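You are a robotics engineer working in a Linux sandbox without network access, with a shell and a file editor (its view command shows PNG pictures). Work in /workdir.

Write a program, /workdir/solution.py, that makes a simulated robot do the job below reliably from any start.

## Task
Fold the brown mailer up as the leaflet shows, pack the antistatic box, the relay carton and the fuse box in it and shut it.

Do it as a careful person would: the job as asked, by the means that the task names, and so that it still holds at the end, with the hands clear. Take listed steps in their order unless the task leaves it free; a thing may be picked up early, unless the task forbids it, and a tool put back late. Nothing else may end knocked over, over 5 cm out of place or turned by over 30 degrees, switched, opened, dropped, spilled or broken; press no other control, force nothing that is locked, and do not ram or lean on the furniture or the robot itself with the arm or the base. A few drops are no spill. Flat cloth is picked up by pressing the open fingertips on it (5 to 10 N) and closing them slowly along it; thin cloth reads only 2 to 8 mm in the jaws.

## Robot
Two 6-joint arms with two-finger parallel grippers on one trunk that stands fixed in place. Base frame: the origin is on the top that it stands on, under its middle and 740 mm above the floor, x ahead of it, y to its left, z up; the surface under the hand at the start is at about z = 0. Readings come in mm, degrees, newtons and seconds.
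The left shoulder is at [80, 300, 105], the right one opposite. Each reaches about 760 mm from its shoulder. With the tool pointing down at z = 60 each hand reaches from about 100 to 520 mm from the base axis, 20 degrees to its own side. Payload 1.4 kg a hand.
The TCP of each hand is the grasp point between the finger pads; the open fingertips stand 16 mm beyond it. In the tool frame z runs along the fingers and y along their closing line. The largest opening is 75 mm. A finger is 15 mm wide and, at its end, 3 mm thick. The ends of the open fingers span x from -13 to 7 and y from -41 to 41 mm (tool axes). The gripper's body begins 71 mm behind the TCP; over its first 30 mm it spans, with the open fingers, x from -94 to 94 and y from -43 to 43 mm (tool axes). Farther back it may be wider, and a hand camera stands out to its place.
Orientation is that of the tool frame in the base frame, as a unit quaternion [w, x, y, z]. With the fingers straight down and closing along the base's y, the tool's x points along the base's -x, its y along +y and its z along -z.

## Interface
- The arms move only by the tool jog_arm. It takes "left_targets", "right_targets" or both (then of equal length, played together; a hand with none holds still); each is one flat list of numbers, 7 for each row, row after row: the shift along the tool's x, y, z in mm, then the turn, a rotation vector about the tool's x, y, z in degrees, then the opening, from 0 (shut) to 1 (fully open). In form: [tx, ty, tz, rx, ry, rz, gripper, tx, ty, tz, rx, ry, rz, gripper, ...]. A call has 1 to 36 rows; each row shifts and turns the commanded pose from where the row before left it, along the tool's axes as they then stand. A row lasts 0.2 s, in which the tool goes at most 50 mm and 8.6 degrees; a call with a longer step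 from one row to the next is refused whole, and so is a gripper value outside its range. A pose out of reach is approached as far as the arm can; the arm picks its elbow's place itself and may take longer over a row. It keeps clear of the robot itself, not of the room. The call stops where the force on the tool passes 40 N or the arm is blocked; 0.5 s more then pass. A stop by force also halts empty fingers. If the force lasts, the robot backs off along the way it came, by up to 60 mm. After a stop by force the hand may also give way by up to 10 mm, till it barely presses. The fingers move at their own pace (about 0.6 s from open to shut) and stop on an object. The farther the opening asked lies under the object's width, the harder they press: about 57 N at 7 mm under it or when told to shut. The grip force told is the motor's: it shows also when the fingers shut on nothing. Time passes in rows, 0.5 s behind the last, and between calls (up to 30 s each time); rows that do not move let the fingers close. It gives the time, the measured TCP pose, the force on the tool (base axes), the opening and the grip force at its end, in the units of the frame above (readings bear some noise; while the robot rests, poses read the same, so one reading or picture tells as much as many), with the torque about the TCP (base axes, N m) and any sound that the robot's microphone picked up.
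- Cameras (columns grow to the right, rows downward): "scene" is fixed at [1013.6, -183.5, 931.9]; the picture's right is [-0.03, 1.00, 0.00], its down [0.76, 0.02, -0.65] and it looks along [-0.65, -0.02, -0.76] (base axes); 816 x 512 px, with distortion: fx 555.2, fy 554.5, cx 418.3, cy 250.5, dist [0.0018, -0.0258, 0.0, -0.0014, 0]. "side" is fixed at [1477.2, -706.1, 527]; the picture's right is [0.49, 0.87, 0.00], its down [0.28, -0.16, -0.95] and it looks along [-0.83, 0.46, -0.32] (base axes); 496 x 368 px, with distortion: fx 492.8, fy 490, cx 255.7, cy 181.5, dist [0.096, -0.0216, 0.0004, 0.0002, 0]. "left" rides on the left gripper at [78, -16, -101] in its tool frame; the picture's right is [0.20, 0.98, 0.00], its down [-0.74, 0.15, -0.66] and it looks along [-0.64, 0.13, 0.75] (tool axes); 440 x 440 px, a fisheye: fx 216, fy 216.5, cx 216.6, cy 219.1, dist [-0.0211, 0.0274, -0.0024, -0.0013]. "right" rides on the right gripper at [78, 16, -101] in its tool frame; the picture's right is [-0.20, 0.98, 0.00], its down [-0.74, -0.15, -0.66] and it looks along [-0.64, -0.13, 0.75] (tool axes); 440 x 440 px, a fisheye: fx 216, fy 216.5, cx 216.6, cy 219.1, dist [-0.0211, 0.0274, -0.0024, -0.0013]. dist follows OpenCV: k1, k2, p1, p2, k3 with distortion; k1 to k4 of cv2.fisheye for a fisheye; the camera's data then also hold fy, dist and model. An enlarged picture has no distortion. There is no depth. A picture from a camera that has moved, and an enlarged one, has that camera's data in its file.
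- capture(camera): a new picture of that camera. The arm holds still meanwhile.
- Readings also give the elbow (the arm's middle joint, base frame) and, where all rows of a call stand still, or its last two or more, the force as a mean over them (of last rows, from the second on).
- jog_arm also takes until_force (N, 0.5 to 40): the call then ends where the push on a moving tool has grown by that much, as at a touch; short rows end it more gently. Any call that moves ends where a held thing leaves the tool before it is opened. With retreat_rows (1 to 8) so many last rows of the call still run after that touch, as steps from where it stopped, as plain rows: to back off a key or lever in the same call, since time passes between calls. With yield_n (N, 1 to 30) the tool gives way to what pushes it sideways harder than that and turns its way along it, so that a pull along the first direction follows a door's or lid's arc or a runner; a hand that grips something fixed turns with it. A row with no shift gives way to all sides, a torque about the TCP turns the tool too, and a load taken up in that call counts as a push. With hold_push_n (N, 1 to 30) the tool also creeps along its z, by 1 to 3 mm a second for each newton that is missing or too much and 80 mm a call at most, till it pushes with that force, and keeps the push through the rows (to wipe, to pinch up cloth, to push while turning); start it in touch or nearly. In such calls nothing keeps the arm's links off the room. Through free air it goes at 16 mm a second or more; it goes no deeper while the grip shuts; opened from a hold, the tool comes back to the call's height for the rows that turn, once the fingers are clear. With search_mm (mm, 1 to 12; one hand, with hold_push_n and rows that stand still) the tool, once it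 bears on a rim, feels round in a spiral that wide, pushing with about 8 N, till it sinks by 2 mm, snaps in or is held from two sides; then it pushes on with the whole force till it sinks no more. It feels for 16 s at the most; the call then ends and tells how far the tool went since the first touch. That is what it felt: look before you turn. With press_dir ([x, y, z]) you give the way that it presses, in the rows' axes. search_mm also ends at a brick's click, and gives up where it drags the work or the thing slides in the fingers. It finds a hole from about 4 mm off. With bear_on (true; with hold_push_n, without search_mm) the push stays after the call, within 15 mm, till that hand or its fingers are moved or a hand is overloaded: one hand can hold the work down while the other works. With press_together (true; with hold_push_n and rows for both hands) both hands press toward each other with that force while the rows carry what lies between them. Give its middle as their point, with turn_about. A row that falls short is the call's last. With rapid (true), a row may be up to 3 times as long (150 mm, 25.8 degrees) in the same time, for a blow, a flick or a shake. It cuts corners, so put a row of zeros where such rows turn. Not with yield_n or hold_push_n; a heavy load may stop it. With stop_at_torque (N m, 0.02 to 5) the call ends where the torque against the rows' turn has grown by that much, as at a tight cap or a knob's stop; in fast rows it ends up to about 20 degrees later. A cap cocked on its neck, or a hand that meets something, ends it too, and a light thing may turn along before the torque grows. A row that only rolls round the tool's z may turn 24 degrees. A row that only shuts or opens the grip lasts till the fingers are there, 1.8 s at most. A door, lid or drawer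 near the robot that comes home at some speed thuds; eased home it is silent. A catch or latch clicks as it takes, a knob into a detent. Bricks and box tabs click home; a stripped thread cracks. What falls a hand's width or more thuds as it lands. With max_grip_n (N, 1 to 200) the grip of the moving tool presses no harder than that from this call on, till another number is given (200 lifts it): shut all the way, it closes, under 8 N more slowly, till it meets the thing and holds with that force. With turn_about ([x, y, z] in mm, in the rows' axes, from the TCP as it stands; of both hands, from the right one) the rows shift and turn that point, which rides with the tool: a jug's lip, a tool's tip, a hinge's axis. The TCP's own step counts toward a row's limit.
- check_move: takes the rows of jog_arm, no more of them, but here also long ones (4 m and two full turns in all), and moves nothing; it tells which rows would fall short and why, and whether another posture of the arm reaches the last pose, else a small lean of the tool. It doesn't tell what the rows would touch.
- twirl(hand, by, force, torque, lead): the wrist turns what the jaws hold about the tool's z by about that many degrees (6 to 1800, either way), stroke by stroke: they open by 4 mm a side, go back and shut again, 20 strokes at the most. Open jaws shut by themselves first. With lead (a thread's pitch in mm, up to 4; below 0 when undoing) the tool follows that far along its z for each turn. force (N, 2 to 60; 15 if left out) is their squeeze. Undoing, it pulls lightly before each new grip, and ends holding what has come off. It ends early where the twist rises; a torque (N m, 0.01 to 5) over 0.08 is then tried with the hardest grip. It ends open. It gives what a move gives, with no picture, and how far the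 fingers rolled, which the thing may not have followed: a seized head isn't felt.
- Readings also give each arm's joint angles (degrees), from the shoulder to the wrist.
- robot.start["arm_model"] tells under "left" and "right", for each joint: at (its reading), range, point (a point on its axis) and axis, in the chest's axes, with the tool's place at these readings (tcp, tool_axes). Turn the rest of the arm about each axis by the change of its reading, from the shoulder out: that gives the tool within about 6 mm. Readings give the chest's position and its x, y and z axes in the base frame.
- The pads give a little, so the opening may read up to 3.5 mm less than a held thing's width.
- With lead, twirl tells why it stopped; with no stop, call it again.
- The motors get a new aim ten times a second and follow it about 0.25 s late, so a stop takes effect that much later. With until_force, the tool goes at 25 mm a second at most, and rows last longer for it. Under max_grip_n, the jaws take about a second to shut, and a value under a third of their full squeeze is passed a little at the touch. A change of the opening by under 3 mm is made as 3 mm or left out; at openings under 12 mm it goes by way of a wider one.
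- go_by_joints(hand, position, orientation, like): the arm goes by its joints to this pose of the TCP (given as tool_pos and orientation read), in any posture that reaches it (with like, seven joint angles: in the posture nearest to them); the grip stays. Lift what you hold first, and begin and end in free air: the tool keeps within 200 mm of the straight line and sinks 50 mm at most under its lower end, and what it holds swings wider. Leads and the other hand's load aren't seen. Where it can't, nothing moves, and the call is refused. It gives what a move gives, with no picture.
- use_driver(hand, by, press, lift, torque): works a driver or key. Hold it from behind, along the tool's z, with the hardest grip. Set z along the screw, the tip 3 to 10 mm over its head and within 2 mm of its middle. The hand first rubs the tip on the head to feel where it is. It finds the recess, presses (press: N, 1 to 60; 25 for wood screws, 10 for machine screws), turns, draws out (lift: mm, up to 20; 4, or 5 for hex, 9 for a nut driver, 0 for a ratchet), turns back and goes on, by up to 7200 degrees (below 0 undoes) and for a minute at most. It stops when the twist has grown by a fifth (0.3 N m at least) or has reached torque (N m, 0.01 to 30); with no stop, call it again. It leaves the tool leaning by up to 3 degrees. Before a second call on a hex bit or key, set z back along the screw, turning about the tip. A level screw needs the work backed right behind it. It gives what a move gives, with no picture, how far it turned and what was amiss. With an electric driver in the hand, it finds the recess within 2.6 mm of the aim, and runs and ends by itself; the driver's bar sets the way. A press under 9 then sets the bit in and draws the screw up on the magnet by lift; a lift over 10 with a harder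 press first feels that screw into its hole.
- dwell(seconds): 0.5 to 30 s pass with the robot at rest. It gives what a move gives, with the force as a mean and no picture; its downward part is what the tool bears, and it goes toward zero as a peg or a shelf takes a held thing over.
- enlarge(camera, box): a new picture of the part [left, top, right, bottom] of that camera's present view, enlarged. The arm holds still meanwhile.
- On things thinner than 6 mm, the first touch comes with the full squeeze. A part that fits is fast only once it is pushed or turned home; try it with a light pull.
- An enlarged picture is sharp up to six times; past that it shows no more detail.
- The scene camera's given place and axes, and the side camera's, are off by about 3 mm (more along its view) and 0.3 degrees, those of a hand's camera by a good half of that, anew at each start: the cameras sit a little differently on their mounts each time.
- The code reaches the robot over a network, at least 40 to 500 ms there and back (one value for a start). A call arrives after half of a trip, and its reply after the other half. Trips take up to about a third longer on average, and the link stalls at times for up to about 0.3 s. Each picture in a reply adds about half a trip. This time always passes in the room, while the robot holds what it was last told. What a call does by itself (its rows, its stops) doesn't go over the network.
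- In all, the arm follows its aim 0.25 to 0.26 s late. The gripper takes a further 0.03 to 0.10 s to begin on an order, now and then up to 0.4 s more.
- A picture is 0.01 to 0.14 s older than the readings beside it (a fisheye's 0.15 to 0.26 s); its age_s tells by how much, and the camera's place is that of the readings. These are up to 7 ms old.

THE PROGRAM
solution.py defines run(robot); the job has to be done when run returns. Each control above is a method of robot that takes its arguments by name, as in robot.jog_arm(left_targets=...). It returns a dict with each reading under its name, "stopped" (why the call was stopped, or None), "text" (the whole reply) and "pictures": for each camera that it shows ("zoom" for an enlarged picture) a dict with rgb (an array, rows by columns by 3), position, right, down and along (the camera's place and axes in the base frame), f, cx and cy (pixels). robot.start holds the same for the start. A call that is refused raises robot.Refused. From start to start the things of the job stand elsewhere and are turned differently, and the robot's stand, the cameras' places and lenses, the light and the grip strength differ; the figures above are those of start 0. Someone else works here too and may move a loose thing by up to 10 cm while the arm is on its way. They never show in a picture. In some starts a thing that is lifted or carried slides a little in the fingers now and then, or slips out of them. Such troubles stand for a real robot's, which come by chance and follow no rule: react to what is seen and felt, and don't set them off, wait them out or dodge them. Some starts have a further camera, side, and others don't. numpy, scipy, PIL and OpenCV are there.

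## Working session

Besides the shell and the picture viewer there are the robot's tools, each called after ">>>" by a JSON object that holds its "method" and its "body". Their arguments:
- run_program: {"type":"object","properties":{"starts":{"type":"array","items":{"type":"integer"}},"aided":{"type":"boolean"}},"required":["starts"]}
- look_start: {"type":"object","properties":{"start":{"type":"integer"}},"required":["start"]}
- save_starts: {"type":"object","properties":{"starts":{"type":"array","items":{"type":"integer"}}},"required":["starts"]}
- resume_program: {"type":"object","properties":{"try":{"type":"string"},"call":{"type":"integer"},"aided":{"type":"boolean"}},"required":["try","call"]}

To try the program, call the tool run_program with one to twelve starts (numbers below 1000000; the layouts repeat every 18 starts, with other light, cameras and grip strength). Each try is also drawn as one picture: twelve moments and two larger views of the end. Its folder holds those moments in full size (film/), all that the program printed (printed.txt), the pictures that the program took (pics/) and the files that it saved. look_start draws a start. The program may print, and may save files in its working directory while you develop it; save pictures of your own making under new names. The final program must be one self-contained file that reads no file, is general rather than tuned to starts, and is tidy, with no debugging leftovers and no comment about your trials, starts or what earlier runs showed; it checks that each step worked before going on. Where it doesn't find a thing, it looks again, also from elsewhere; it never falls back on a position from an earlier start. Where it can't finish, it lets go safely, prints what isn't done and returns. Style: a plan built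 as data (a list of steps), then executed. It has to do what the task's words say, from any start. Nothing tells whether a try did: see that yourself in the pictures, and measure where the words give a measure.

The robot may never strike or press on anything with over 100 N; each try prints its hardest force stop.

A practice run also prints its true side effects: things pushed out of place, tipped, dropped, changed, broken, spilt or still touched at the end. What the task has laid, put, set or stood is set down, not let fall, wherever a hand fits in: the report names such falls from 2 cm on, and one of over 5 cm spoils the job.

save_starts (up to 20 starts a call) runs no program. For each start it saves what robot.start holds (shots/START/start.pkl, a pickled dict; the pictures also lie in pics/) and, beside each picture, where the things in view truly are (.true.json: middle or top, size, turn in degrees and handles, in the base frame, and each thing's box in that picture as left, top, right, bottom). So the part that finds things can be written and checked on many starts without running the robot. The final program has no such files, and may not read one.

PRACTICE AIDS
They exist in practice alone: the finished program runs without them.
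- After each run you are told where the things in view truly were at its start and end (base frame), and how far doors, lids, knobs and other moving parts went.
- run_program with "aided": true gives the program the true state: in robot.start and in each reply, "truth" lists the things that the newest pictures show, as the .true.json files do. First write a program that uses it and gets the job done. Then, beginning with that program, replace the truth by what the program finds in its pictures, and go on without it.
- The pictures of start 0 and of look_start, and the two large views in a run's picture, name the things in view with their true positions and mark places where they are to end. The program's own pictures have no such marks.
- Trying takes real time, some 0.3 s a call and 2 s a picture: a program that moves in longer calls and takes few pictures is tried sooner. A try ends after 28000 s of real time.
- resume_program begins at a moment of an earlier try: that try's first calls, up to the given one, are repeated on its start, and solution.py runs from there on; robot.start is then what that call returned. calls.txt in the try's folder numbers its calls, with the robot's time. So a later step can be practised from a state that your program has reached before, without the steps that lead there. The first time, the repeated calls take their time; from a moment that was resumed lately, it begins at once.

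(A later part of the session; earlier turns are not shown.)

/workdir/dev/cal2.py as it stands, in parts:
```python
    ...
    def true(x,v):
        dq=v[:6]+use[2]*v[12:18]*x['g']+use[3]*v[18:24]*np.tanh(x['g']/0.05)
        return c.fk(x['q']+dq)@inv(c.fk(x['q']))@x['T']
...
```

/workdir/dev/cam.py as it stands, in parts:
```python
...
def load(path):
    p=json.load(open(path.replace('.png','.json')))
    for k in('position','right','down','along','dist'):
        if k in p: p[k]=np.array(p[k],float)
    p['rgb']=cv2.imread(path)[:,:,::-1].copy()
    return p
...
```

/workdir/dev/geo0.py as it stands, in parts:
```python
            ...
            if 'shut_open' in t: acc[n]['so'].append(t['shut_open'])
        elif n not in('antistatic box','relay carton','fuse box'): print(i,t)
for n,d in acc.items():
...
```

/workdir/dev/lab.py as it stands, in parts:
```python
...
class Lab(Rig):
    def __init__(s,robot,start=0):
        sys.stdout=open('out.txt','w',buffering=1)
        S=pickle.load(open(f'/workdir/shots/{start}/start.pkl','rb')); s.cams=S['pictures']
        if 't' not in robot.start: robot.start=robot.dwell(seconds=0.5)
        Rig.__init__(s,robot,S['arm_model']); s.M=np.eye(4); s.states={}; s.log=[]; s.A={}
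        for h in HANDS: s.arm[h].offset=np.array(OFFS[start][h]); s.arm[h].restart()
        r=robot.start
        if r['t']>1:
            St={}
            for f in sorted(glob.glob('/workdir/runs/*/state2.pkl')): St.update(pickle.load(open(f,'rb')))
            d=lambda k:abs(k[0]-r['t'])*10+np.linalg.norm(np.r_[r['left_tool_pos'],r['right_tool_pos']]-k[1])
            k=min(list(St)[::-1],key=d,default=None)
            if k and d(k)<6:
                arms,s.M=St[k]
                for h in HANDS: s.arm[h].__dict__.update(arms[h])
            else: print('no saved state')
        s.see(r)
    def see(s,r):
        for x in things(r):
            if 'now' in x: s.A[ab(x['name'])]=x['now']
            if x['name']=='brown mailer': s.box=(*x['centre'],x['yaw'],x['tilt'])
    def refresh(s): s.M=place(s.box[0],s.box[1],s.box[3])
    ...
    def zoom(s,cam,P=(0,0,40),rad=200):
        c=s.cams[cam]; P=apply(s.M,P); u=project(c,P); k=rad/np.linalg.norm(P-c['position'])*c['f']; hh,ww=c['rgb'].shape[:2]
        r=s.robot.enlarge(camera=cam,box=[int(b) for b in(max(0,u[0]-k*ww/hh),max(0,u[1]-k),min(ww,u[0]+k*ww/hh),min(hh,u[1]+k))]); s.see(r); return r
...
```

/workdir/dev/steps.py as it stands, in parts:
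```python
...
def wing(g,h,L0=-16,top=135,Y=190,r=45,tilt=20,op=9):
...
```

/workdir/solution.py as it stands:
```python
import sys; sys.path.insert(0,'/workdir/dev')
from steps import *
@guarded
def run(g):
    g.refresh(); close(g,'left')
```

View /workdir/out/m1.png

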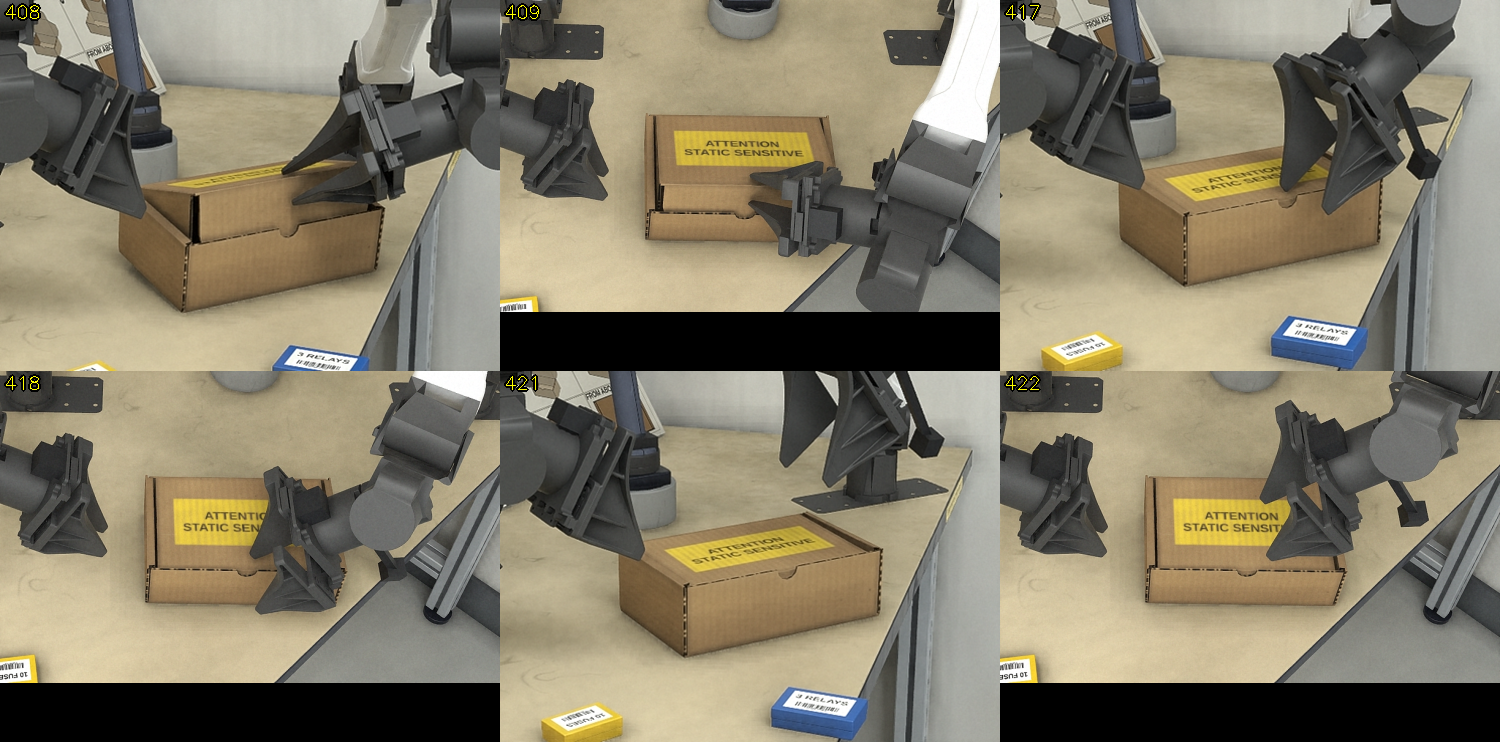

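```bash
cd /workdir
cat dev/cal2.py; cat runs/020_start1/solution.py; python3 - <<'EOF'
import json,glob,pickle,numpy as np
for s in range(18):
    T={}
    for f in glob.glob(f'/workdir/shots/{s}/pics/*.true.json'):
        t=json.load(open(f)); t=t['things'] if isinstance(t,dict) else t
        for x in t:
            if x['name'] in('brown mailer','antistatic box','relay carton','fuse box'): T[x['name'][:4]]=(*map(int,x['centre'][:3]),int(x['yaw']))
    S=pickle.load(open(f'/workdir/shots/{s}/start.pkl','rb')); p=S['pictures']
    print(s,*[f'{k}{T.get(k)}'.replace(' ','') for k in('brow','anti','rela','fuse')],'cam',np.round(p['scene']['position']).astype(int),p['scene']['rgb'].shape[:2],int(p['scene']['f']),'side' in p and np.round(p['side']['position']).astype(int))
EOF
```

```text
import sys,pickle; sys.path.insert(0,'dev')
from flat import *; from cam import *; from rig import *
from scipy.optimize import least_squares
np.set_printoptions(suppress=True,precision=2,linewidth=160)
D=pickle.load(open('out/cal.pkl','rb')); m=pickle.load(open('shots/0/start.pkl','rb'))['arm_model']
M=pose([293.7,-70.2,0],rot([0,0,99.9]))
def grav(c,q):
    F,P,A=c.fk(q,True); com=[(P[1]+P[2])/2,(P[2]+P[3])/2,P[3],(F@[-44,0,-110,1])[:3]]; mass=[1.4,1.0,0.6,0.9]; first=[1,2,3,5]
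    return np.array([sum(np.cross(p-P[j],[0,0,-9.81e-3*w])@A[j] for p,w,f in zip(com,mass,first) if f>=j) for j in range(6)])
for h in H:
  c=Chain(m[h]); d=[x for x in D if x['h']==h]
  for x in d: x['g']=grav(c,x['q'])
  for name,use in(('offsets',[1,0,0,0]),('+mount',[1,1,0,0]),('+grav',[1,1,1,0]),('+lash',[1,1,1,1])):
    def true(x,v):
        dq=v[:6]+use[2]*v[12:18]*x['g']+use[3]*v[18:24]*np.tanh(x['g']/0.05)
        return c.fk(x['q']+dq)@inv(c.fk(x['q']))@x['T']
    def f(v):
        r=[]
        for x in d:
            C=true(x,v)@x['K']@pose(use[1]*v[6:9],rot(use[1]*v[9:12]))
            r.append(((project(withT(x['p'],C),x['X']@M[:3,:3].T+M[:3,3])-x['U'])*x['n']).sum(1))
        return np.concatenate(r+[v[:6]/3,v[6:9]/1.5,v[9:12]/0.3,v[12:18]/1,v[18:24]/.5])
    o=least_squares(f,np.zeros(24),loss='soft_l1'); r=o.fun[:-24]
    print(h,name,'rms',np.sqrt(np.mean(r**2)).round(2),'med',np.median(abs(r)).round(2),o.x[:6],o.x[6:12],o.x[12:18],o.x[18:])
    i=0; s=[]
    for x in d: s.append(np.sqrt(np.mean(r[i:i+len(x['U'])]**2))); i+=len(x['U'])
    print('    ',np.array(s))
  print([x['g'] for x in d[:3]])
import sys; sys.path.insert(0,'/workdir/dev')
from ops import *
def run(robot):
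    out=open('out.txt','w'); sys.stdout=out
    g=Rig(robot); rs=np.random.RandomState(1); D=[]
    m=robot.start['arm_model']; g.chain={h:Chain(m[h]) for h in H}
    def rec(k): D.append({'k':k,**{h:(g.aim[h].copy(),g.pose(h),g.q(h),g.force(h)) for h in H}})
    rec('start'); g.go(left=g.aim['left'],right=g.aim['right'],still=3); rec('still')
    for i in range(12):
        T={}
        for h,s in(('left',1),('right',-1)):
            while 1:
                t=tool([rs.uniform(220,400),s*rs.uniform(170,330),rs.uniform(80,160)],-s*rs.uniform(0,70),rs.uniform(15,50),rs.uniform(-40,40))
                q,e=g.chain[h].ik(t,g.q(h))
                if e<.1 and g.chain[h].margin(q).min()>12: break
            T[h]=t
        g.go(**T); rec('big')
        for j in range(4):
            a=(20,10,5,3)[j]
            g.go(**{h:g.aim[h]@pose(rs.uniform(-a,a,3),rot(rs.uniform(-a,a,3)/4)) for h in H},v=60); rec(a)
        if i%4==0: g.go(left=g.aim['left'],right=g.aim['right'],still=5); rec('still')
    pickle.dump((D,m),open('id.pkl','wb')); out.close()
0 brow(294,-70,2,100) anti(561,-452,9,-44) rela(516,-112,9,39) fuse(452,-293,9,-65) cam [1014 -184  932] (512, 816) 555 [1477 -706  527]
1 brow(274,231,2,112) anti(121,-80,9,-18) rela(329,-202,9,40) fuse(414,-94,9,42) cam [ 693 -451  891] (512, 816) 566 [  984 -1327   797]
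2 brow(307,226,2,90) anti(378,-204,9,66) rela(251,-230,9,-166) fuse(319,-94,9,-144) cam [ 660 -288 1028] (512, 816) 444 [ 589  308 1181]
3 brow(266,218,2,19) anti(388,-221,9,47) rela(248,-111,9,-56) fuse(347,-53,9,-115) cam [ 994 -697 1597] (512, 816) 702 [ 900 -593  546]
4 brow(147,81,2,132) anti(575,-264,9,94) rela(347,-322,9,53) fuse(495,-134,9,-19) cam [1448 -276 1492] (512, 816) 702 [1157 -374  482]
5 brow(239,-148,2,167) anti(491,-236,11,-125) rela(601,-319,9,104) fuse(456,-353,9,-32) cam [1455 -108 1433] (512, 816) 702 [1129 -348  511]
6 brow(278,157,2,114) anti(199,-180,9,-79) rela(355,-259,9,39) fuse(290,-140,9,115) cam [ 849 -411 1239] (512, 816) 702 [ 276 -745  494]
7 brow(257,270,2,100) anti(412,-245,9,-63) rela(153,25,9,96) fuse(302,-254,9,50) cam [ 770 -661 1193] (512, 816) 612 [1043 -966  428]
8 brow(223,63,2,151) anti(576,-244,9,97) rela(347,-275,9,178) fuse(465,-422,9,119) cam [ 830 -145 1019] (512, 816) 440 [1193 -304  361]
9 brow(282,44,2,131) anti(542,-207,9,-95) rela(662,-416,9,52) fuse(406,-393,9,75) cam [1247  -55  720] (512, 816) 665 [1987 -315  864]
10 brow(416,293,2,112) anti(242,-125,9,-152) rela(389,-13,9,56) fuse(422,-124,9,-157) cam [1359 -232 1065] (512, 816) 702 [1807 -782  579]
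11 brow(226,36,2,128) anti(261,-257,9,-96) rela(509,-117,9,-80) fuse(600,-184,9,-46) cam [1341 -222  941] (512, 816) 702 [2285 -401 1041]
12 brow(252,260,2,111) anti(365,-238,9,41) rela(203,-43,9,-28) fuse(346,-79,9,20) cam [ 658 -443  876] (512, 816) 482 [ 1228 -1239   550]
13 brow(255,81,2,139) anti(314,-328,9,-46) rela(568,-166,9,-147) fuse(408,-397,9,-17) cam [ 847 -149  948] (512, 816) 505 [1843 -195  820]
14 brow(244,217,2,101) anti(307,-188,9,122) rela(394,-3,9,-66) fuse(135,-90,9,77) cam [ 349 -523  866] (512, 816) 503 [  594 -1090   370]
15 brow(282,257,2,82) anti(331,-174,9,116) rela(134,-42,9,-96) fuse(219,-155,9,1) cam [ 996 -960 1327] (512, 816) 702 [ 484 -758  481]
16 brow(326,269,2,71) anti(86,96,9,172) rela(379,-155,9,18) fuse(441,-42,9,98) cam [1035 -684 1591] (512, 816) 702 [ 839 -691  386]
17 brow(305,212,2,83) anti(364,-275,9,-27) rela(409,-85,9,-151) fuse(131,-38,9,134) cam [ 894 -460  726] (512, 816) 577 [ 1812 -2213   662]
```

```bash
cd /workdir; ls; wc -l dev/*.py; cat dev/core.py
```

```text
dev
out
pics
runs
shots
solution.py
start0
   16 dev/cal1.py
   28 dev/cal2.py
   32 dev/cam.py
  222 dev/core.py
   12 dev/dp.py
   43 dev/dry.py
   47 dev/flat.py
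   22 dev/geo0.py
   28 dev/id1.py
   36 dev/kin.py
   85 dev/lab.py
  128 dev/model.py
   14 dev/montage.py
   57 dev/ops.py
  123 dev/rig.py
   27 dev/s1.py
   20 dev/s2.py
   29 dev/s3.py
  130 dev/steps.py
    9 dev/t1.py
 1108 total
import numpy as np, cv2
from scipy.spatial.transform import Rotation
from scipy.optimize import least_squares

HANDS = ("left", "right")
UP = np.array([0.0, 0.0, 1.0])
TIP = np.array([1.5, 0.0, 16.0])             # end of the shut fingers, tool axes
JOINTS = [0, 1, 3, 4, 5, 6]                  # the readings that belong to real joints
STIFFNESS = np.array([80, 80, 80, 10, 10, 10.0])       # N m / rad
STICTION = np.array([0.16, 0.17, 0.25, 0.24, 0.22, 0.18])   # degrees that a joint trails
MARGIN = np.array([[2, 56, 2, 2, 9, 2.0], [2, 2, 2, 2, 9, 2.0]])     # degrees kept from the joints' ends


def sin(a): return np.sin(np.radians(a))
def cos(a): return np.cos(np.radians(a))
def unit(v): return np.asarray(v, float) / np.linalg.norm(v)
def wrap(a): return (a + 180) % 360 - 180
def rot(v): return cv2.Rodrigues(np.radians(np.asarray(v, float)))[0]
def rotvec(R): return np.degrees(Rotation.from_matrix(R).as_rotvec())
def apply(T, P): return np.asarray(P, float) @ T[:3, :3].T + T[:3, 3]
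def inv(T): return pose(-T[:3, :3].T @ T[:3, 3], T[:3, :3].T)
def place(x, y, yaw): return pose((x, y, 0), rot([0, 0, yaw]))
def heading(T): return np.degrees(np.arctan2(T[1, 0], T[0, 0]))


def pose(p=(0, 0, 0), R=None):
    T = np.eye(4)
    T[:3, 3] = p
    if R is not None:
        T[:3, :3] = R
    return T


def blend(A, B, s):
    turn = rotvec(A[:3, :3].T @ B[:3, :3])
    return pose(A[:3, 3] + s * (B[:3, 3] - A[:3, 3]), A[:3, :3] @ rot(s * turn))


def axes(z, x):
    z = unit(z)
    x = unit(np.asarray(x, float) - np.dot(x, z) * z)
    return np.c_[x, np.cross(z, x), z]


def lean(toward, tilt, camera):
    """Tool axes: fingers down, camera at azimuth `camera`, then the wrist tilted to azimuth `toward`."""
    return rot(np.array([-sin(toward), cos(toward), 0]) * tilt) @ axes(-UP, (cos(camera), sin(camera), 0))


def at(p, R, tip=TIP):
    """The tool pose with axes R that puts the tool's point `tip` at p."""
    return pose(np.asarray(p, float) - R @ tip, R)


class Failed(Exception):
    """A step did not work."""


class Way:
    """A point of a path: true tool pose, opening (mm), and a force to be put on the point `tip`."""

    def __init__(self, T=None, grip=None, force=None, tip=TIP, straight=True):
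        self.T, self.grip, self.force, self.tip, self.straight = T, grip, force, tip, straight


class Arm:
    def __init__(self, name, model, reading):
        self.name = name
        self.zero = np.array(model["at"])[JOINTS]
        self.limits = np.array(model["range"], float)[JOINTS]
        self.points = np.array(model["point"])[JOINTS] + [0, 0, 105]
        self.axes = np.array([unit(a) for a in np.array(model["axis"])[JOINTS]])
        u, _, v = np.linalg.svd(np.array(model["tool_axes"]).T)
        self.tool = pose(np.array(model["tcp"]) + [0, 0, 105], u @ v)
        self.offset = np.zeros(6)            # true joint angles less the readings
        self.trim = np.zeros(6)
        self.read(reading)
        self.grip = min(75.0, self.opening)
        self.restart()

    def read(self, r):
        w, x, y, z = r[self.name + "_orientation"]
        self.measured = pose(r[self.name + "_tool_pos"], Rotation.from_quat([x, y, z, w]).as_matrix())
        self.q = np.array(r[self.name + "_joint angles"])[JOINTS]
        self.opening = r[self.name + "_opening"]
        self.force = np.array(r[self.name + "_wrist_force"])

    def restart(self):
        """The robot has dropped its aim and goes on from where it stands."""
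        self.command = self.measured
        self.goal, self.bend, self.drag = self.q + self.offset, np.zeros(6), np.zeros(6)
        self.trim = np.zeros(6)

    def chain(self, q):
        R, t, points, turn_axes = np.eye(3), np.zeros(3), [], []
        for p, a, angle in zip(self.points, self.axes, q - self.zero):
            points.append(R @ p + t)
            turn_axes.append(R @ a)
            Q = rot(a * angle)
            t, R = t + R @ (p - Q @ p), R @ Q
        return pose(t, R) @ self.tool, np.array(points), np.array(turn_axes)

    def fk(self, q):
        return self.chain(q)[0]

    def ik(self, T, q=None, tip=TIP):
        """True joint angles for pose T; at a joint's end the tip's place goes before the tool's turn."""
        low, high = self.limits[:, 0] + self.offset + MARGIN[0], self.limits[:, 1] + self.offset - MARGIN[1]
        q = np.clip(self.goal if q is None else q, low, high)
        for _ in range(60):
            F, P, A = self.chain(q)
            x = apply(F, tip)
            error = np.r_[apply(T, tip) - x, 40 * np.radians(rotvec(T[:3, :3] @ F[:3, :3].T))]
            J = np.vstack([np.cross(A, x - P).T, 40 * A.T])
            for _ in range(2):
                step = np.degrees(np.linalg.solve(J.T @ J + 4 * np.eye(6), J.T @ error))
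                held = ((q <= low) & (step < 0)) | ((q >= high) & (step > 0))
                if not held.any():
                    break
                J[:, held] = 0
            q = np.clip(q + step * min(1, 20 / (np.abs(step).max() + 1e-9)), low, high)
            if np.abs(step).max() < 0.005:
                break
        return q

    def true(self):
        return self.fk(self.q + self.offset) @ inv(self.fk(self.q)) @ self.measured

    def tip(self, tip=TIP):
        return apply(self.true(), tip)

    def yielding(self, q, force, tip):
        """How far the soft joints give when the point `tip` presses with `force`."""
        if force is None:
            return np.zeros(6)
        T, P, A = self.chain(q)
        return np.degrees(np.cross(A, apply(T, tip) - P) @ np.asarray(force, float) / 1000 / STIFFNESS)

    def pressing(self, tip=TIP):
        """The force that the point `tip` puts on what it touches, from how far the joints give."""
        q = self.q + self.offset
        T, P, A = self.chain(q)
        give = np.degrees(np.cross(A, apply(T, tip) - P) / 1000 / STIFFNESS[:, None])
        return np.linalg.lstsq(give, self.goal + self.bend + self.trim - q, rcond=None)[0]

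    def leg(self, way):
        """The stretch from the present goal to `way`: a function of 0..1 that gives joint angles and their give."""
        knots, start, end = [self.goal], self.bend, self.bend
        if way.T is not None:
            shift, A = pose(way.tip), self.fk(self.goal)
            length = max(np.linalg.norm(way.T[:3, 3] - A[:3, 3]) / 25, np.linalg.norm(rotvec(A[:3, :3].T @ way.T[:3, :3])) / 12)
            count = int(length) + 1 if way.straight else 1
            for i in range(1, count + 1):
                knots.append(self.ik(blend(A @ shift, way.T @ shift, i / count) @ inv(shift), knots[-1], way.tip))
        if way.T is not None or way.force is not None:
            end = self.yielding(knots[-1], way.force, way.tip)
        self.grip = self.grip if way.grip is None else way.grip
        places = np.linspace(0, 1, len(knots))
        return lambda s: (np.array([np.interp(s, places, joint) for joint in np.transpose(knots)]), start + s * (end - start))

    def row(self, q, bend):
        """The jog row that takes the aim on to the true joint angles q, allowing for give and friction."""
        self.drag = np.clip(self.drag + 0.5 * (q - self.goal), -STICTION, STICTION)
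        self.goal, self.bend = q, bend
        aim = q + bend + self.drag + self.trim - self.offset
        aim = self.fk(np.clip(aim, self.limits[:, 0] + 0.5, self.limits[:, 1] - 0.5))
        step, self.command = inv(self.command) @ aim, aim
        return [*step[:3, 3], *rotvec(step[:3, :3]), self.grip / 75]


class Rig:
    """Moves the two arms through true poses."""

    def __init__(self, robot, model):
        self.robot, self.reading = robot, robot.start
        self.arm = {h: Arm(h, model[h], robot.start) for h in HANDS}

    def take(self, reading):
        self.reading = reading
        for arm in self.arm.values():
            arm.read(reading)

    def move(self, speed=150, turn=36, still=0, squeeze=None, **paths):
        """Lead each named hand along its path (poses or Ways), both in step. False if the robot stopped."""
        paths = {h: [w if isinstance(w, Way) else Way(w) for w in (p if isinstance(p, list) else [p])] for h, p in paths.items()}
        rows = {h: [] for h in paths}
        for i in range(max(map(len, paths.values()))):
            legs = {h: self.arm[h].leg(path[i] if i < len(path) else Way()) for h, path in paths.items()}
            marks = np.linspace(0, 1, 25)
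            time = np.full(24, 1e-3)
            for h, leg in legs.items():
                poses = [self.arm[h].fk(sum(leg(s))) for s in marks]
                steps = [inv(A) @ B for A, B in zip(poses, poses[1:])]
                time = np.max([time, [np.linalg.norm(D[:3, 3]) / speed for D in steps],
                               [np.linalg.norm(rotvec(D[:3, :3])) / turn for D in steps],
                               np.abs(np.diff([leg(s)[0] for s in marks], axis=0)).max(1) / 70], axis=0)
            time = np.r_[0, np.cumsum(time)]
            for s in np.interp(np.linspace(0, time[-1], int(np.ceil(time[-1] / 0.19)) + 1)[1:], time, marks):
                for h, leg in legs.items():
                    rows[h].append(self.arm[h].row(*leg(s)))
        for h in rows:
            rows[h] += [[0.0] * 6 + [self.arm[h].grip / 75]] * still
        options = {} if squeeze is None else {"max_grip_n": squeeze}
        for a in range(0, max(map(len, rows.values())), 36):
            self.take(self.robot.jog_arm(**{h + "_targets": [float(x) for r in rows[h][a:a + 36] for x in r] for h in rows}, **options))
            if self.reading["stopped"] or "out of reach" in self.reading["text"]:
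                for h in HANDS:
                    if self.reading["stopped"] or h + " hand out of reach" in self.reading["text"]:
                        self.arm[h].restart()
                return False
        return True

    def settle(self, *hands, within=1.2):
        """In free air: trim the aim until the hands stand where they should."""
        for _ in range(3):
            off = [h for h in hands if np.linalg.norm(self.arm[h].tip() - apply(self.arm[h].fk(self.arm[h].goal), TIP)) > within]
            if not off:
                return
            for h in off:
                arm = self.arm[h]
                arm.trim = np.clip(arm.trim + 0.8 * (arm.goal - arm.offset - arm.q), -1, 1)
            self.move(still=1, **{h: Way() for h in off})
```

```bash
cd /workdir; cat dev/lab.py; cat dev/steps.py
```

```text
import sys,pickle,glob
from core import *
import core
from model import frame
from cam import project
np.set_printoptions(suppress=True,precision=1,linewidth=200)
OFFS={0:{'left':[-0.09,0.47,0.25,-0.51,-1.14,-3.9],'right':[1.12,-0.18,0.73,-1.59,2.7,2.93]}}
def things(r):
    t=r.get('truth') or []
    return t['things'] if isinstance(t,dict) else t
def ab(n): return ''.join(w[0] for w in n.split()[2:]).upper()
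class Lab(Rig):
    def __init__(s,robot,start=0):
        sys.stdout=open('out.txt','w',buffering=1)
        S=pickle.load(open(f'/workdir/shots/{start}/start.pkl','rb')); s.cams=S['pictures']
        if 't' not in robot.start: robot.start=robot.dwell(seconds=0.5)
        Rig.__init__(s,robot,S['arm_model']); s.M=np.eye(4); s.states={}; s.log=[]; s.A={}
        for h in HANDS: s.arm[h].offset=np.array(OFFS[start][h]); s.arm[h].restart()
        r=robot.start
        if r['t']>1:
            St={}
            for f in sorted(glob.glob('/workdir/runs/*/state2.pkl')): St.update(pickle.load(open(f,'rb')))
            d=lambda k:abs(k[0]-r['t'])*10+np.linalg.norm(np.r_[r['left_tool_pos'],r['right_tool_pos']]-k[1])
            k=min(list(St)[::-1],key=d,default=None)
            if k and d(k)<6:
                arms,s.M=St[k]
                for h in HANDS: s.arm[h].__dict__.update(arms[h])
            else: print('no saved state')
        s.see(r)
    def see(s,r):
        for x in things(r):
            if 'now' in x: s.A[ab(x['name'])]=x['now']
            if x['name']=='brown mailer': s.box=(*x['centre'],x['yaw'],x['tilt'])
    def refresh(s): s.M=place(s.box[0],s.box[1],s.box[3])
    def move(s,**kw):
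        for h in HANDS:
            p=kw.get(h)
            if p is not None:
                w=p[-1] if isinstance(p,list) else p; T=w.T if isinstance(w,Way) else w
                if T is not None: kw.setdefault('_chk',{})[h]=T
        was={h:(a.goal,a.bend) for h,a in s.arm.items()}
        chk=kw.pop('_chk',{}); ok=Rig.move(s,**kw); r=s.reading; s.see(r)
        for h,T in chk.items():
            D=inv(T)@s.arm[h].fk(s.arm[h].goal); e=np.linalg.norm(rotvec(D[:3,:3]))
            if e>4 and ok and T[2,3]<70: print(f'  ({h} limit: {e:.0f} deg off)')
        extra=[l for l in r['text'].split('\n') if not l.startswith(('t:','left_','right_','chest','truth','stops so far')) and 'joints allow' not in l]
        if extra: print('  NOTE',r['t'],' / '.join(extra)[:200])
        s.states[(r['t'],tuple(r['left_tool_pos'])+tuple(r['right_tool_pos']))]=({h:{k:getattr(s.arm[h],k) for k in('command','goal','bend','drag','trim','grip')} for h in HANDS},s.M)
        pickle.dump(s.states,open('state2.pkl','wb'))
        if not ok and 'held thing left' in (r['stopped'] or ''): 
            for h in HANDS:
                if h not in kw and np.abs(was[h][1]).max()>0.5: Rig.move(s,**{h:Way(s.arm[h].fk(was[h][0]),force=-20*UP)})
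            return s.move(**kw)
        if not ok: raise Failed(r['stopped'] or 'reach')
        return ok
    def at(s,p,R,tip=TIP): return s.M@at(p,R,tip)
    def W(s,v): return s.M[:3,:3]@np.array(v,float)
    def tell(s,tag,*hs,show=''):
        o=f"{tag} t={s.reading['t']:.0f}"; Mi=inv(s.M); f=lambda v:','.join(f'{x:.0f}' for x in v)
        for h in hs:
            a=s.arm[h]; p=apply(Mi,a.tip()); o+=f" | {h[0]} ({f(p)}) e({f(p-apply(Mi@a.fk(a.goal),TIP))}) P({','.join(f'{x:.1f}' for x in Mi[:3,:3]@a.pressing())})"+(f" o{a.opening:.0f}" if a.opening>1.5 else '')
        now={ab(x['name']):x['now'] for x in things(s.reading) if 'now' in x}
        b=s.box; d=apply(Mi,b[:3]); o+=' | '+' '.join(f"{k}={now[k]:.0f}" for k in show.split() if k in now)+f" box({f(d)}) {b[3]-heading(s.M):.0f}"+(f" tilt {b[4]}" if b[4] else '')
        print(o)
    def zoom(s,cam,P=(0,0,40),rad=200):
        c=s.cams[cam]; P=apply(s.M,P); u=project(c,P); k=rad/np.linalg.norm(P-c['position'])*c['f']; hh,ww=c['rgb'].shape[:2]
        r=s.robot.enlarge(camera=cam,box=[int(b) for b in(max(0,u[0]-k*ww/hh),max(0,u[1]-k),min(ww,u[0]+k*ww/hh),min(hh,u[1]+k))]); s.see(r); return r
    def look(s,tag='',P=(0,0,50),rad=180,cams=('side','scene')):
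        A={}
        for c in cams: A.update({ab(x['name']):x['now'] for x in things(s.zoom(c,P,rad)) if 'now' in x})
        print(' LOOK',tag,' '.join(f'{k}={v:.0f}' for k,v in sorted(A.items()) if abs(v)>1.5),s.box); return A
    def home(s,*hs):
        s.move(**{h:Way(s.at([230*k,-20,150],lean(90-90*k,35,90-90*k)),straight=False) for h,k in(('left',1),('right',-1)) if not hs or h in hs})
    def hold(s,h,p,R,N=20,op=0):
        s.move(**{h:[Way(s.at([*p,95],R),op,straight=False),s.at([*p,14],R)]},still=1); s.settle(h,within=2); T=s.at([*p,3],R)
        s.move(**{h:[T,Way(T,force=-N*UP)]},speed=60,still=1); s.tell('hold',h)
    def letgo(s,h,up=95):
        T=s.arm[h].true(); s.move(**{h:[T,pose(UP*up)@T]},speed=100)

def guarded(f):
    def run(robot):
        g=Lab(robot)
        try: f(g)
        except Failed as e: print('FAILED',e); g.look()
    return run
from lab import *
def front(g,h="right",X=-28,N=22):
    def R(th): s=np.clip((th-30)/60,0,1); return lean(210-30*s,45-10*s,185-5*s)
    def P(th,rho): return np.array([X,-66.6-rho*cos(th),1.5+rho*sin(th)])
    def polar():
        p=apply(inv(g.M),g.arm[h].tip()); return np.degrees(np.arctan2(p[2]-1.5,-66.6-p[1])),np.hypot(p[2]-1.5,-66.6-p[1])
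    def F(th,r,t): return g.W([0,r*cos(th)+t*sin(th),-r*sin(th)+t*cos(th)])
    p=P(0,86)
    g.move(**{h:[Way(g.at(p+[0,0,80],R(0)),0,straight=False),g.at(p+[0,0,1],R(0))]},still=1); g.settle(h); g.tell('by',h,show='FW')
    g.move(**{h:[g.at(P(1,68),R(0)),Way(g.at(P(1,66),R(0)),force=F(10,4,1))]},speed=40,still=1); g.tell('on',h,show='FW')
    for i in range(14):
        th,rho=polar(); t=th+12+0.1*th; rho=max(55,min(rho,68)-(3 if t>45 else 0))
        if t>145: break
        g.move(**{h:Way(g.at(P(t,rho),R(t)),force=F(t,4*np.clip((70-t)/30,0,1),1.5+0.03*t))},speed=50); g.tell(f'front {t:.0f} {rho:.0f}',h,show='FW LFE')
    if th>100:
        T=g.at(P(152,55),R(158)); g.move(**{h:Way(T,force=F(160,0,N))},speed=50,still=12); g.tell('press',h,show='FW LFE RFE'); g.look()
        g.move(**{h:[g.at(P(th,55),R(th)) for th in(140,110,80)]+[g.at(P(70,110),R(90))]},speed=80); g.look()
SIDE={'left':1,'right':-1}; OTHER={'left':'right','right':'left'}
def ml(s,az,t,xa): return lean(az,t,xa) if s>0 else lean(180-az,t,180-xa)
def key(x,keys): return [np.interp(x,list(keys),[v[i] for v in keys.values()]) for i in range(len(next(iter(keys.values()))))]
def ear(g,h,f,wall,e0=-40,top=145):
    s=SIDE[h]; n=('f' if f<0 else 'b')+'ear'+('+' if s>0 else '-'); tag=('R' if s>0 else 'L')+('FE' if f<0 else 'BE')
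    keys={-40:(-5,58,32,31),0:(-5,58,45,32),45:(-5,56,65,32),135:(-8,56,65,32)} if f>0 else {-60:(0,15,110,36),0:(0,25,120,36),135:(15,35,135,36)}
    def Wy(e,rho=46,back=5,N=0,up=0,**kw):
        az,t,xa,z=key(e,keys); F=frame(n,{'front':wall,'back':wall,n:e})
        return Way(g.at(apply(F,[s*(105+rho),f*(66.6+z),-back])+UP*up,ml(s,az,t,xa)),force=g.W(F[:3,2])*N,**kw)
    if f>0: g.move(**{h:[Wy(-15,100,0,up=40,grip=0,straight=False),Wy(e0+4,90,0),Wy(e0,66,16)]},speed=100)
    else: g.move(**{h:[Wy(e0,46,14,up=70,grip=0,straight=False),Wy(e0,46,14)]},speed=100)
    g.tell('behind',h,show=tag+' RLW LLW')
    if f>0: g.move(**{h:[Wy(e0,55,8,N=1),Wy(e0+10,50,6,N=1.5)]},speed=60); g.tell('hook',h,show=tag+' RLW LLW')
    for es in((-20,-10,5),(20,35,50),(70,90,110),(125,top)):
        g.move(**{h:[Wy(e,N=1.5) for e in es]},speed=60); g.tell(f'{tag} {es[-1]}',h,show=tag+' RLW LLW FW BW')
    g.move(**{h:[Wy(120),Wy(90),Wy(60,back=8),Wy(50,75,12,up=15)]},speed=100); g.tell('out',h,show=tag)
def side(g,h,Y=-6,part='abc'):
    s=SIDE[h]; k='R' if s>0 else 'L'; show=' '.join(k+x for x in('OW','WT','IW','FE','BE'))+' FW BW'
    def Wy(x,z,t,op=0,F=(0,0),**kw):
        tip=np.array([1.5,-s*(op/2+1.5),16]); return Way(g.at([s*x,Y,z],ml(s,0,t,90),tip),op,g.W([s*F[0],0,F[1]]),tip,**kw)
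    def tell(tag):
        a=g.arm[h]; p=apply(inv(g.M),a.tip(np.array([1.5,-s*(a.opening/2+1.5),16]))); g.tell(f'{tag} B={p[[0,2]]}',h,show=show)
    if 'a' in part:
        g.move(**{h:[Wy(265,60,58,straight=False),Wy(262,7,58)]},still=1); g.settle(h); tell('by')
        g.move(**{h:[Wy(250,4,58),Wy(220,5,58,F=(-1.5,-1))]},speed=50); tell('in')
    if 'b' in part:
        arc=lambda a,r,t,op=0:Wy(108+r*cos(a),1.5+r*sin(a),t,op,F=np.array([-sin(a),cos(a)]))
        g.move(**{h:[arc(a,108,58) for a in(15,30,45,60,75,90,102)]},speed=70); tell('raised')
        g.move(**{h:[Wy(130,100,62),Wy(190,85,70),Wy(190,62,72,32)]},speed=120,still=2); tell('back')
        for a,t in((52,72),(70,68),(86,65),(100,62)):
            g.move(**{h:arc(a,86,t,32)},speed=60); tell(f'again {a}')
        for x,z,t,D in((94,86,62,2),(87,80,47,5),(83,71,35,8),(83,60,27,9),(78,45,14,7),(80,32,5,5)):
            g.move(**{h:Wy(x,z,t,32,(-5,-D))},speed=50); tell(f'over {z}')
    if 'c' in part:
        a=g.arm[h]; ff=lambda:g.reading[h+'_finger_force']
        g.move(**{h:[Wy(80,24,0,32,(-3,-5)),Wy(82,18,-6,32,(-3,-4))]},speed=40); tell('in')
        for i in range(4):
            g.move(**{h:Way(grip=0 if i%2==0 else max(0.8,a.opening-9))},still=3,squeeze=200); tell(f'shut {ff()}')
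            if i==0: g.move(**{h:Wy(104,26,0,0)},speed=40); tell(f'up {ff()}')
            if a.opening<9.6: break
        w=a.opening
        for d in(1.5,2.0,2.6):
            g.move(**{h:Way(grip=w-d)},still=4); print('light',ff())
            if ff()<24: break
        op=a.grip; z=apply(inv(g.M),a.tip())[2]
        g.move(**{h:[Wy(104-op/2,z-2,0,op,(0,-ff())),Wy(104-op/2,12,0,op,(0,-1.5*ff()))]},speed=25,still=2); tell('down')
    g.move(**{h:[Wy(88,20,0,32)]},still=3); g.move(**{h:[Wy(88,100,0,32)]}); tell('off')
def slide(g,M1,pts,N=9):
    R={h:g.M[:3,:3]@ml(SIDE[h],0,20,0) for h in HANDS}; M0=g.M
    T=lambda h,M,z=3,d=0:at(apply(M,[*pts[h],z])+d,R[h])
    g.move(**{h:[Way(T(h,M0,100),0,straight=False),T(h,M0,15)] for h in HANDS},still=1)
    g.move(**{h:[T(h,M0),Way(T(h,M0),force=-N*UP)] for h in HANDS},speed=50,still=1)
    off={h:(g.arm[h].tip()-apply(M0,[*pts[h],3]))*[1,1,0] for h in HANDS}
    u={h:unit(apply(M1,[*pts[h],0])-apply(M0,[*pts[h],0])) for h in HANDS}
    g.move(**{h:[Way(T(h,blend(M0,M1,s),3,off[h]),force=0.35*N*u[h]-N*UP) for s in(0.02,.25,.5,.75,1)] for h in HANDS},speed=60,still=1)
    d={h:0 for h in HANDS}
    for i in range(3):
        e={h:(apply(M1,[*pts[h],3])+off[h]-g.arm[h].tip())*[1,1,0] for h in HANDS}; g.tell('slide',*HANDS)
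        if max(np.linalg.norm(e[h]) for h in HANDS)<4: break
        d={h:d[h]+e[h] for h in HANDS}; g.move(**{h:Way(T(h,M1,3,off[h]+d[h]),force=0.35*N*u[h]-N*UP) for h in HANDS},speed=40,still=1)
    cur={h:g.arm[h].true() for h in HANDS}
    g.move(**{h:[Way(cur[h],force=-N*UP),cur[h],pose([0,0,90])@cur[h]] for h in HANDS},speed=80); g.refresh(); print('slid',g.box)
def tuck(g,h,L0=-16,top=115):
    s=SIDE[h]; show='L TF BW'
    def P(L,tau,x=68): return g.M@frame('tuck',{'back':89,'lid':L,'tuck':tau})@at((s*x,298,1.5),axes((-s,0,0),(0,-1,0)))
    g.move(**{h:[Way(P(L0,0,150),55,straight=False),P(L0,0)]},still=1); g.settle(h,within=2); g.tell('at',h,show=show)
    g.move(**{h:Way(grip=0)},still=5,squeeze=200); g.tell('shut',h,show=show); print(g.reading[h+'_opening'],g.reading[h+'_finger_force'])
    for tau in(30,60,90,top):
        g.move(**{h:[P(L0,t) for t in(tau-15,tau)]},speed=100); g.tell(f'tuck {tau}',h,show=show)
    g.look(P=(0,40,130))
    g.move(**{h:[P(L0,t) for t in(100,85,70,60)]},speed=100); g.move(**{h:Way(grip=30)},still=3); g.move(**{h:g.arm[h].true()@pose((0,0,-55))}); g.tell('off',h,show=show)
def wing(g,h,L0=-16,top=135,Y=190,r=45,tilt=20,op=9):
    s=SIDE[h]; show=('R' if s>0 else 'L')+'LW L TF BW'; R=axes((-s*cos(tilt),-sin(tilt),0),(0,-1,0)); sg=np.sign(R[2,1]); F=frame('lid',{'back':89,'lid':L0})
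    def P(w,op=66,back=3,r=r,N=0,**kw):
        tip=np.array([1.5,sg*(op/2+1.5),16]); n=np.array([-s*sin(w),0,cos(w)])
        return Way(g.M@F@at(np.array([s*(97+r*cos(w)),Y,1.5+r*sin(w)])-back*n,R,tip),op,g.W(F[:3,:3]@n)*N,tip,**kw)
    g.move(**{h:[P(0,back=20,r=85,straight=False),P(0,back=14)]},still=1); g.tell('behind',h,show=show)
    for ws in((0,15),(30,45),(60,75),(90,105),(120,top)):
        g.move(**{h:[P(w,N=2) for w in ws]},speed=60); g.tell(f'wing {ws[-1]}',h,show=show)
    T=P(135).T; g.move(**{h:Way(T)}); g.move(**{h:Way(grip=op)},still=5); g.tell(f'pinch {g.reading[h+"_finger_force"]}',h,show=show); g.look(P=(0,40,130))
    g.move(**{h:Way(grip=66)},still=3)
    g.move(**{h:[P(110),P(90,back=10),P(70,back=20,r=60)]},speed=100); g.tell('off',h,show=show)
def vee(g,h,L,tau,X=5,tilt=60,a=30,b=30,out=0,more=0,down=0,turn=0,**kw):
    s=SIDE[h]; A={'back':89,'lid':L,'tuck':tau}; Fl=frame('lid',A); p1=apply(Fl,(s*X,263.5-a,0)); p2=apply(frame('tuck',A),(s*X,263.5+b,0)); m=(p1+p2)/2
    d=unit(np.cross([1,0,0],p2-p1)); d*=np.sign(d@(m-apply(Fl,(s*X,263.5,1.5)))); e=np.array([s,0,0.])
    R=axes(d*cos(tilt)-e*sin(tilt),d*sin(tilt)+e*cos(tilt)); tip=np.array([7,0,16.])
    return Way(g.at(m-out*d,R,tip),min(75,np.linalg.norm(p2-p1)+more),g.W(Fl[:3,2]*turn-UP*down),tip,**kw)
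def follow(g,h,way,gain=0.7,limit=9,speed=50):
    a=g.arm[h]; g.move(**{h:way},speed=speed,still=1); a.trim=np.clip(a.trim+gain*(a.goal-a.offset-a.q),-limit,limit)
def close(g,h,L0=-16,t0=57):
    show='L TF RLW LLW'; V=lambda *a,**k:vee(g,h,*a,**k); o=OTHER[h]; s=SIDE[o]
    R=ml(s,0,62,0); tip=np.array([7,0,16.]); P=lambda z,x=101:g.at([s*x,-42,z],R,tip)
    T=V(L0,t0,out=15).T
    g.move(**{h:[Way(pose(g.W([SIDE[h]*125,0,65]))@T,75,straight=False),pose(g.W([0,0,45]))@T,V(L0,t0,out=15,more=20)],o:[Way(P(110,140),30,straight=False),P(95),P(80)]},still=1); g.settle(h,o,within=2)
    g.move(**{o:[P(71),Way(P(71),force=-15*UP,tip=tip)]},speed=50,still=1); g.tell('hold',o,h,show=show)
    for L in(L0,-5,8,20):
        g.move(**{h:V(L,t0,b=37,more=10,out=-2,turn=1.2*(L>L0))},speed=50); g.tell(f'lid {L}',h,show=show)
    g.look(P=(0,40,110))
    for t,D,m in((t0,0,0),(72,2,0),(87,3,0),(102,3.5,-2),(117,4,-4),(120,4,-7)):
        follow(g,h,V(17,t,b=37,down=D,turn=0.6,more=m)); g.tell(f'fold {t}',h,show=show)
    for L in(26,35,43):
        follow(g,h,V(L,120,b=37,down=3,turn=0.6,more=-7),0.4); g.tell(f'lid {L}',h,show=show)
    T=g.arm[o].true(); g.move(**{o:[T,pose(g.W([s*50,0,40]))@T]}); g.tell('free',h,show=show)
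    for L in(52,61,70):
        follow(g,h,V(L,120,b=37,down=3*(70-L)/30,turn=0.6,more=-7),0.4); g.tell(f'lid {L}',h,show=show)
    g.look(P=(0,20,90))
    a=g.arm[h]; R=a.fk(a.goal)[:3,:3]; sg=np.sign(R[:,1]@g.W([0,1,0])); fin=lambda op:np.array([7,sg*op/2,16]); p=apply(a.fk(a.goal),fin(a.grip)); R1=g.M[:3,:3]@ml(SIDE[h],0,55,0)
    for op,k in((38,.3),(52,.6),(70,1)):
        follow(g,h,Way(at(p,blend(pose(R=R),pose(R=R1),k)[:3,:3],fin(op)),op,-0.5*UP,fin(op)),0.3); g.tell(f'open {op}',h,show=show)
    for z in(90,80,71):
        follow(g,h,Way(at([*p[:2],z],R1,fin(70)),70,-2*UP,fin(70)),0.6); g.tell(f'down {z}',h,show=show)
    g.move(**{h:Way(at([*p[:2],70],R1,fin(70)),70,-10*UP,fin(70))},still=3); g.tell('press',h,show=show); g.look(P=(0,20,60))
    a.trim*=0; g.letgo(h); g.robot.dwell(seconds=5); g.look(P=(0,20,60))
```

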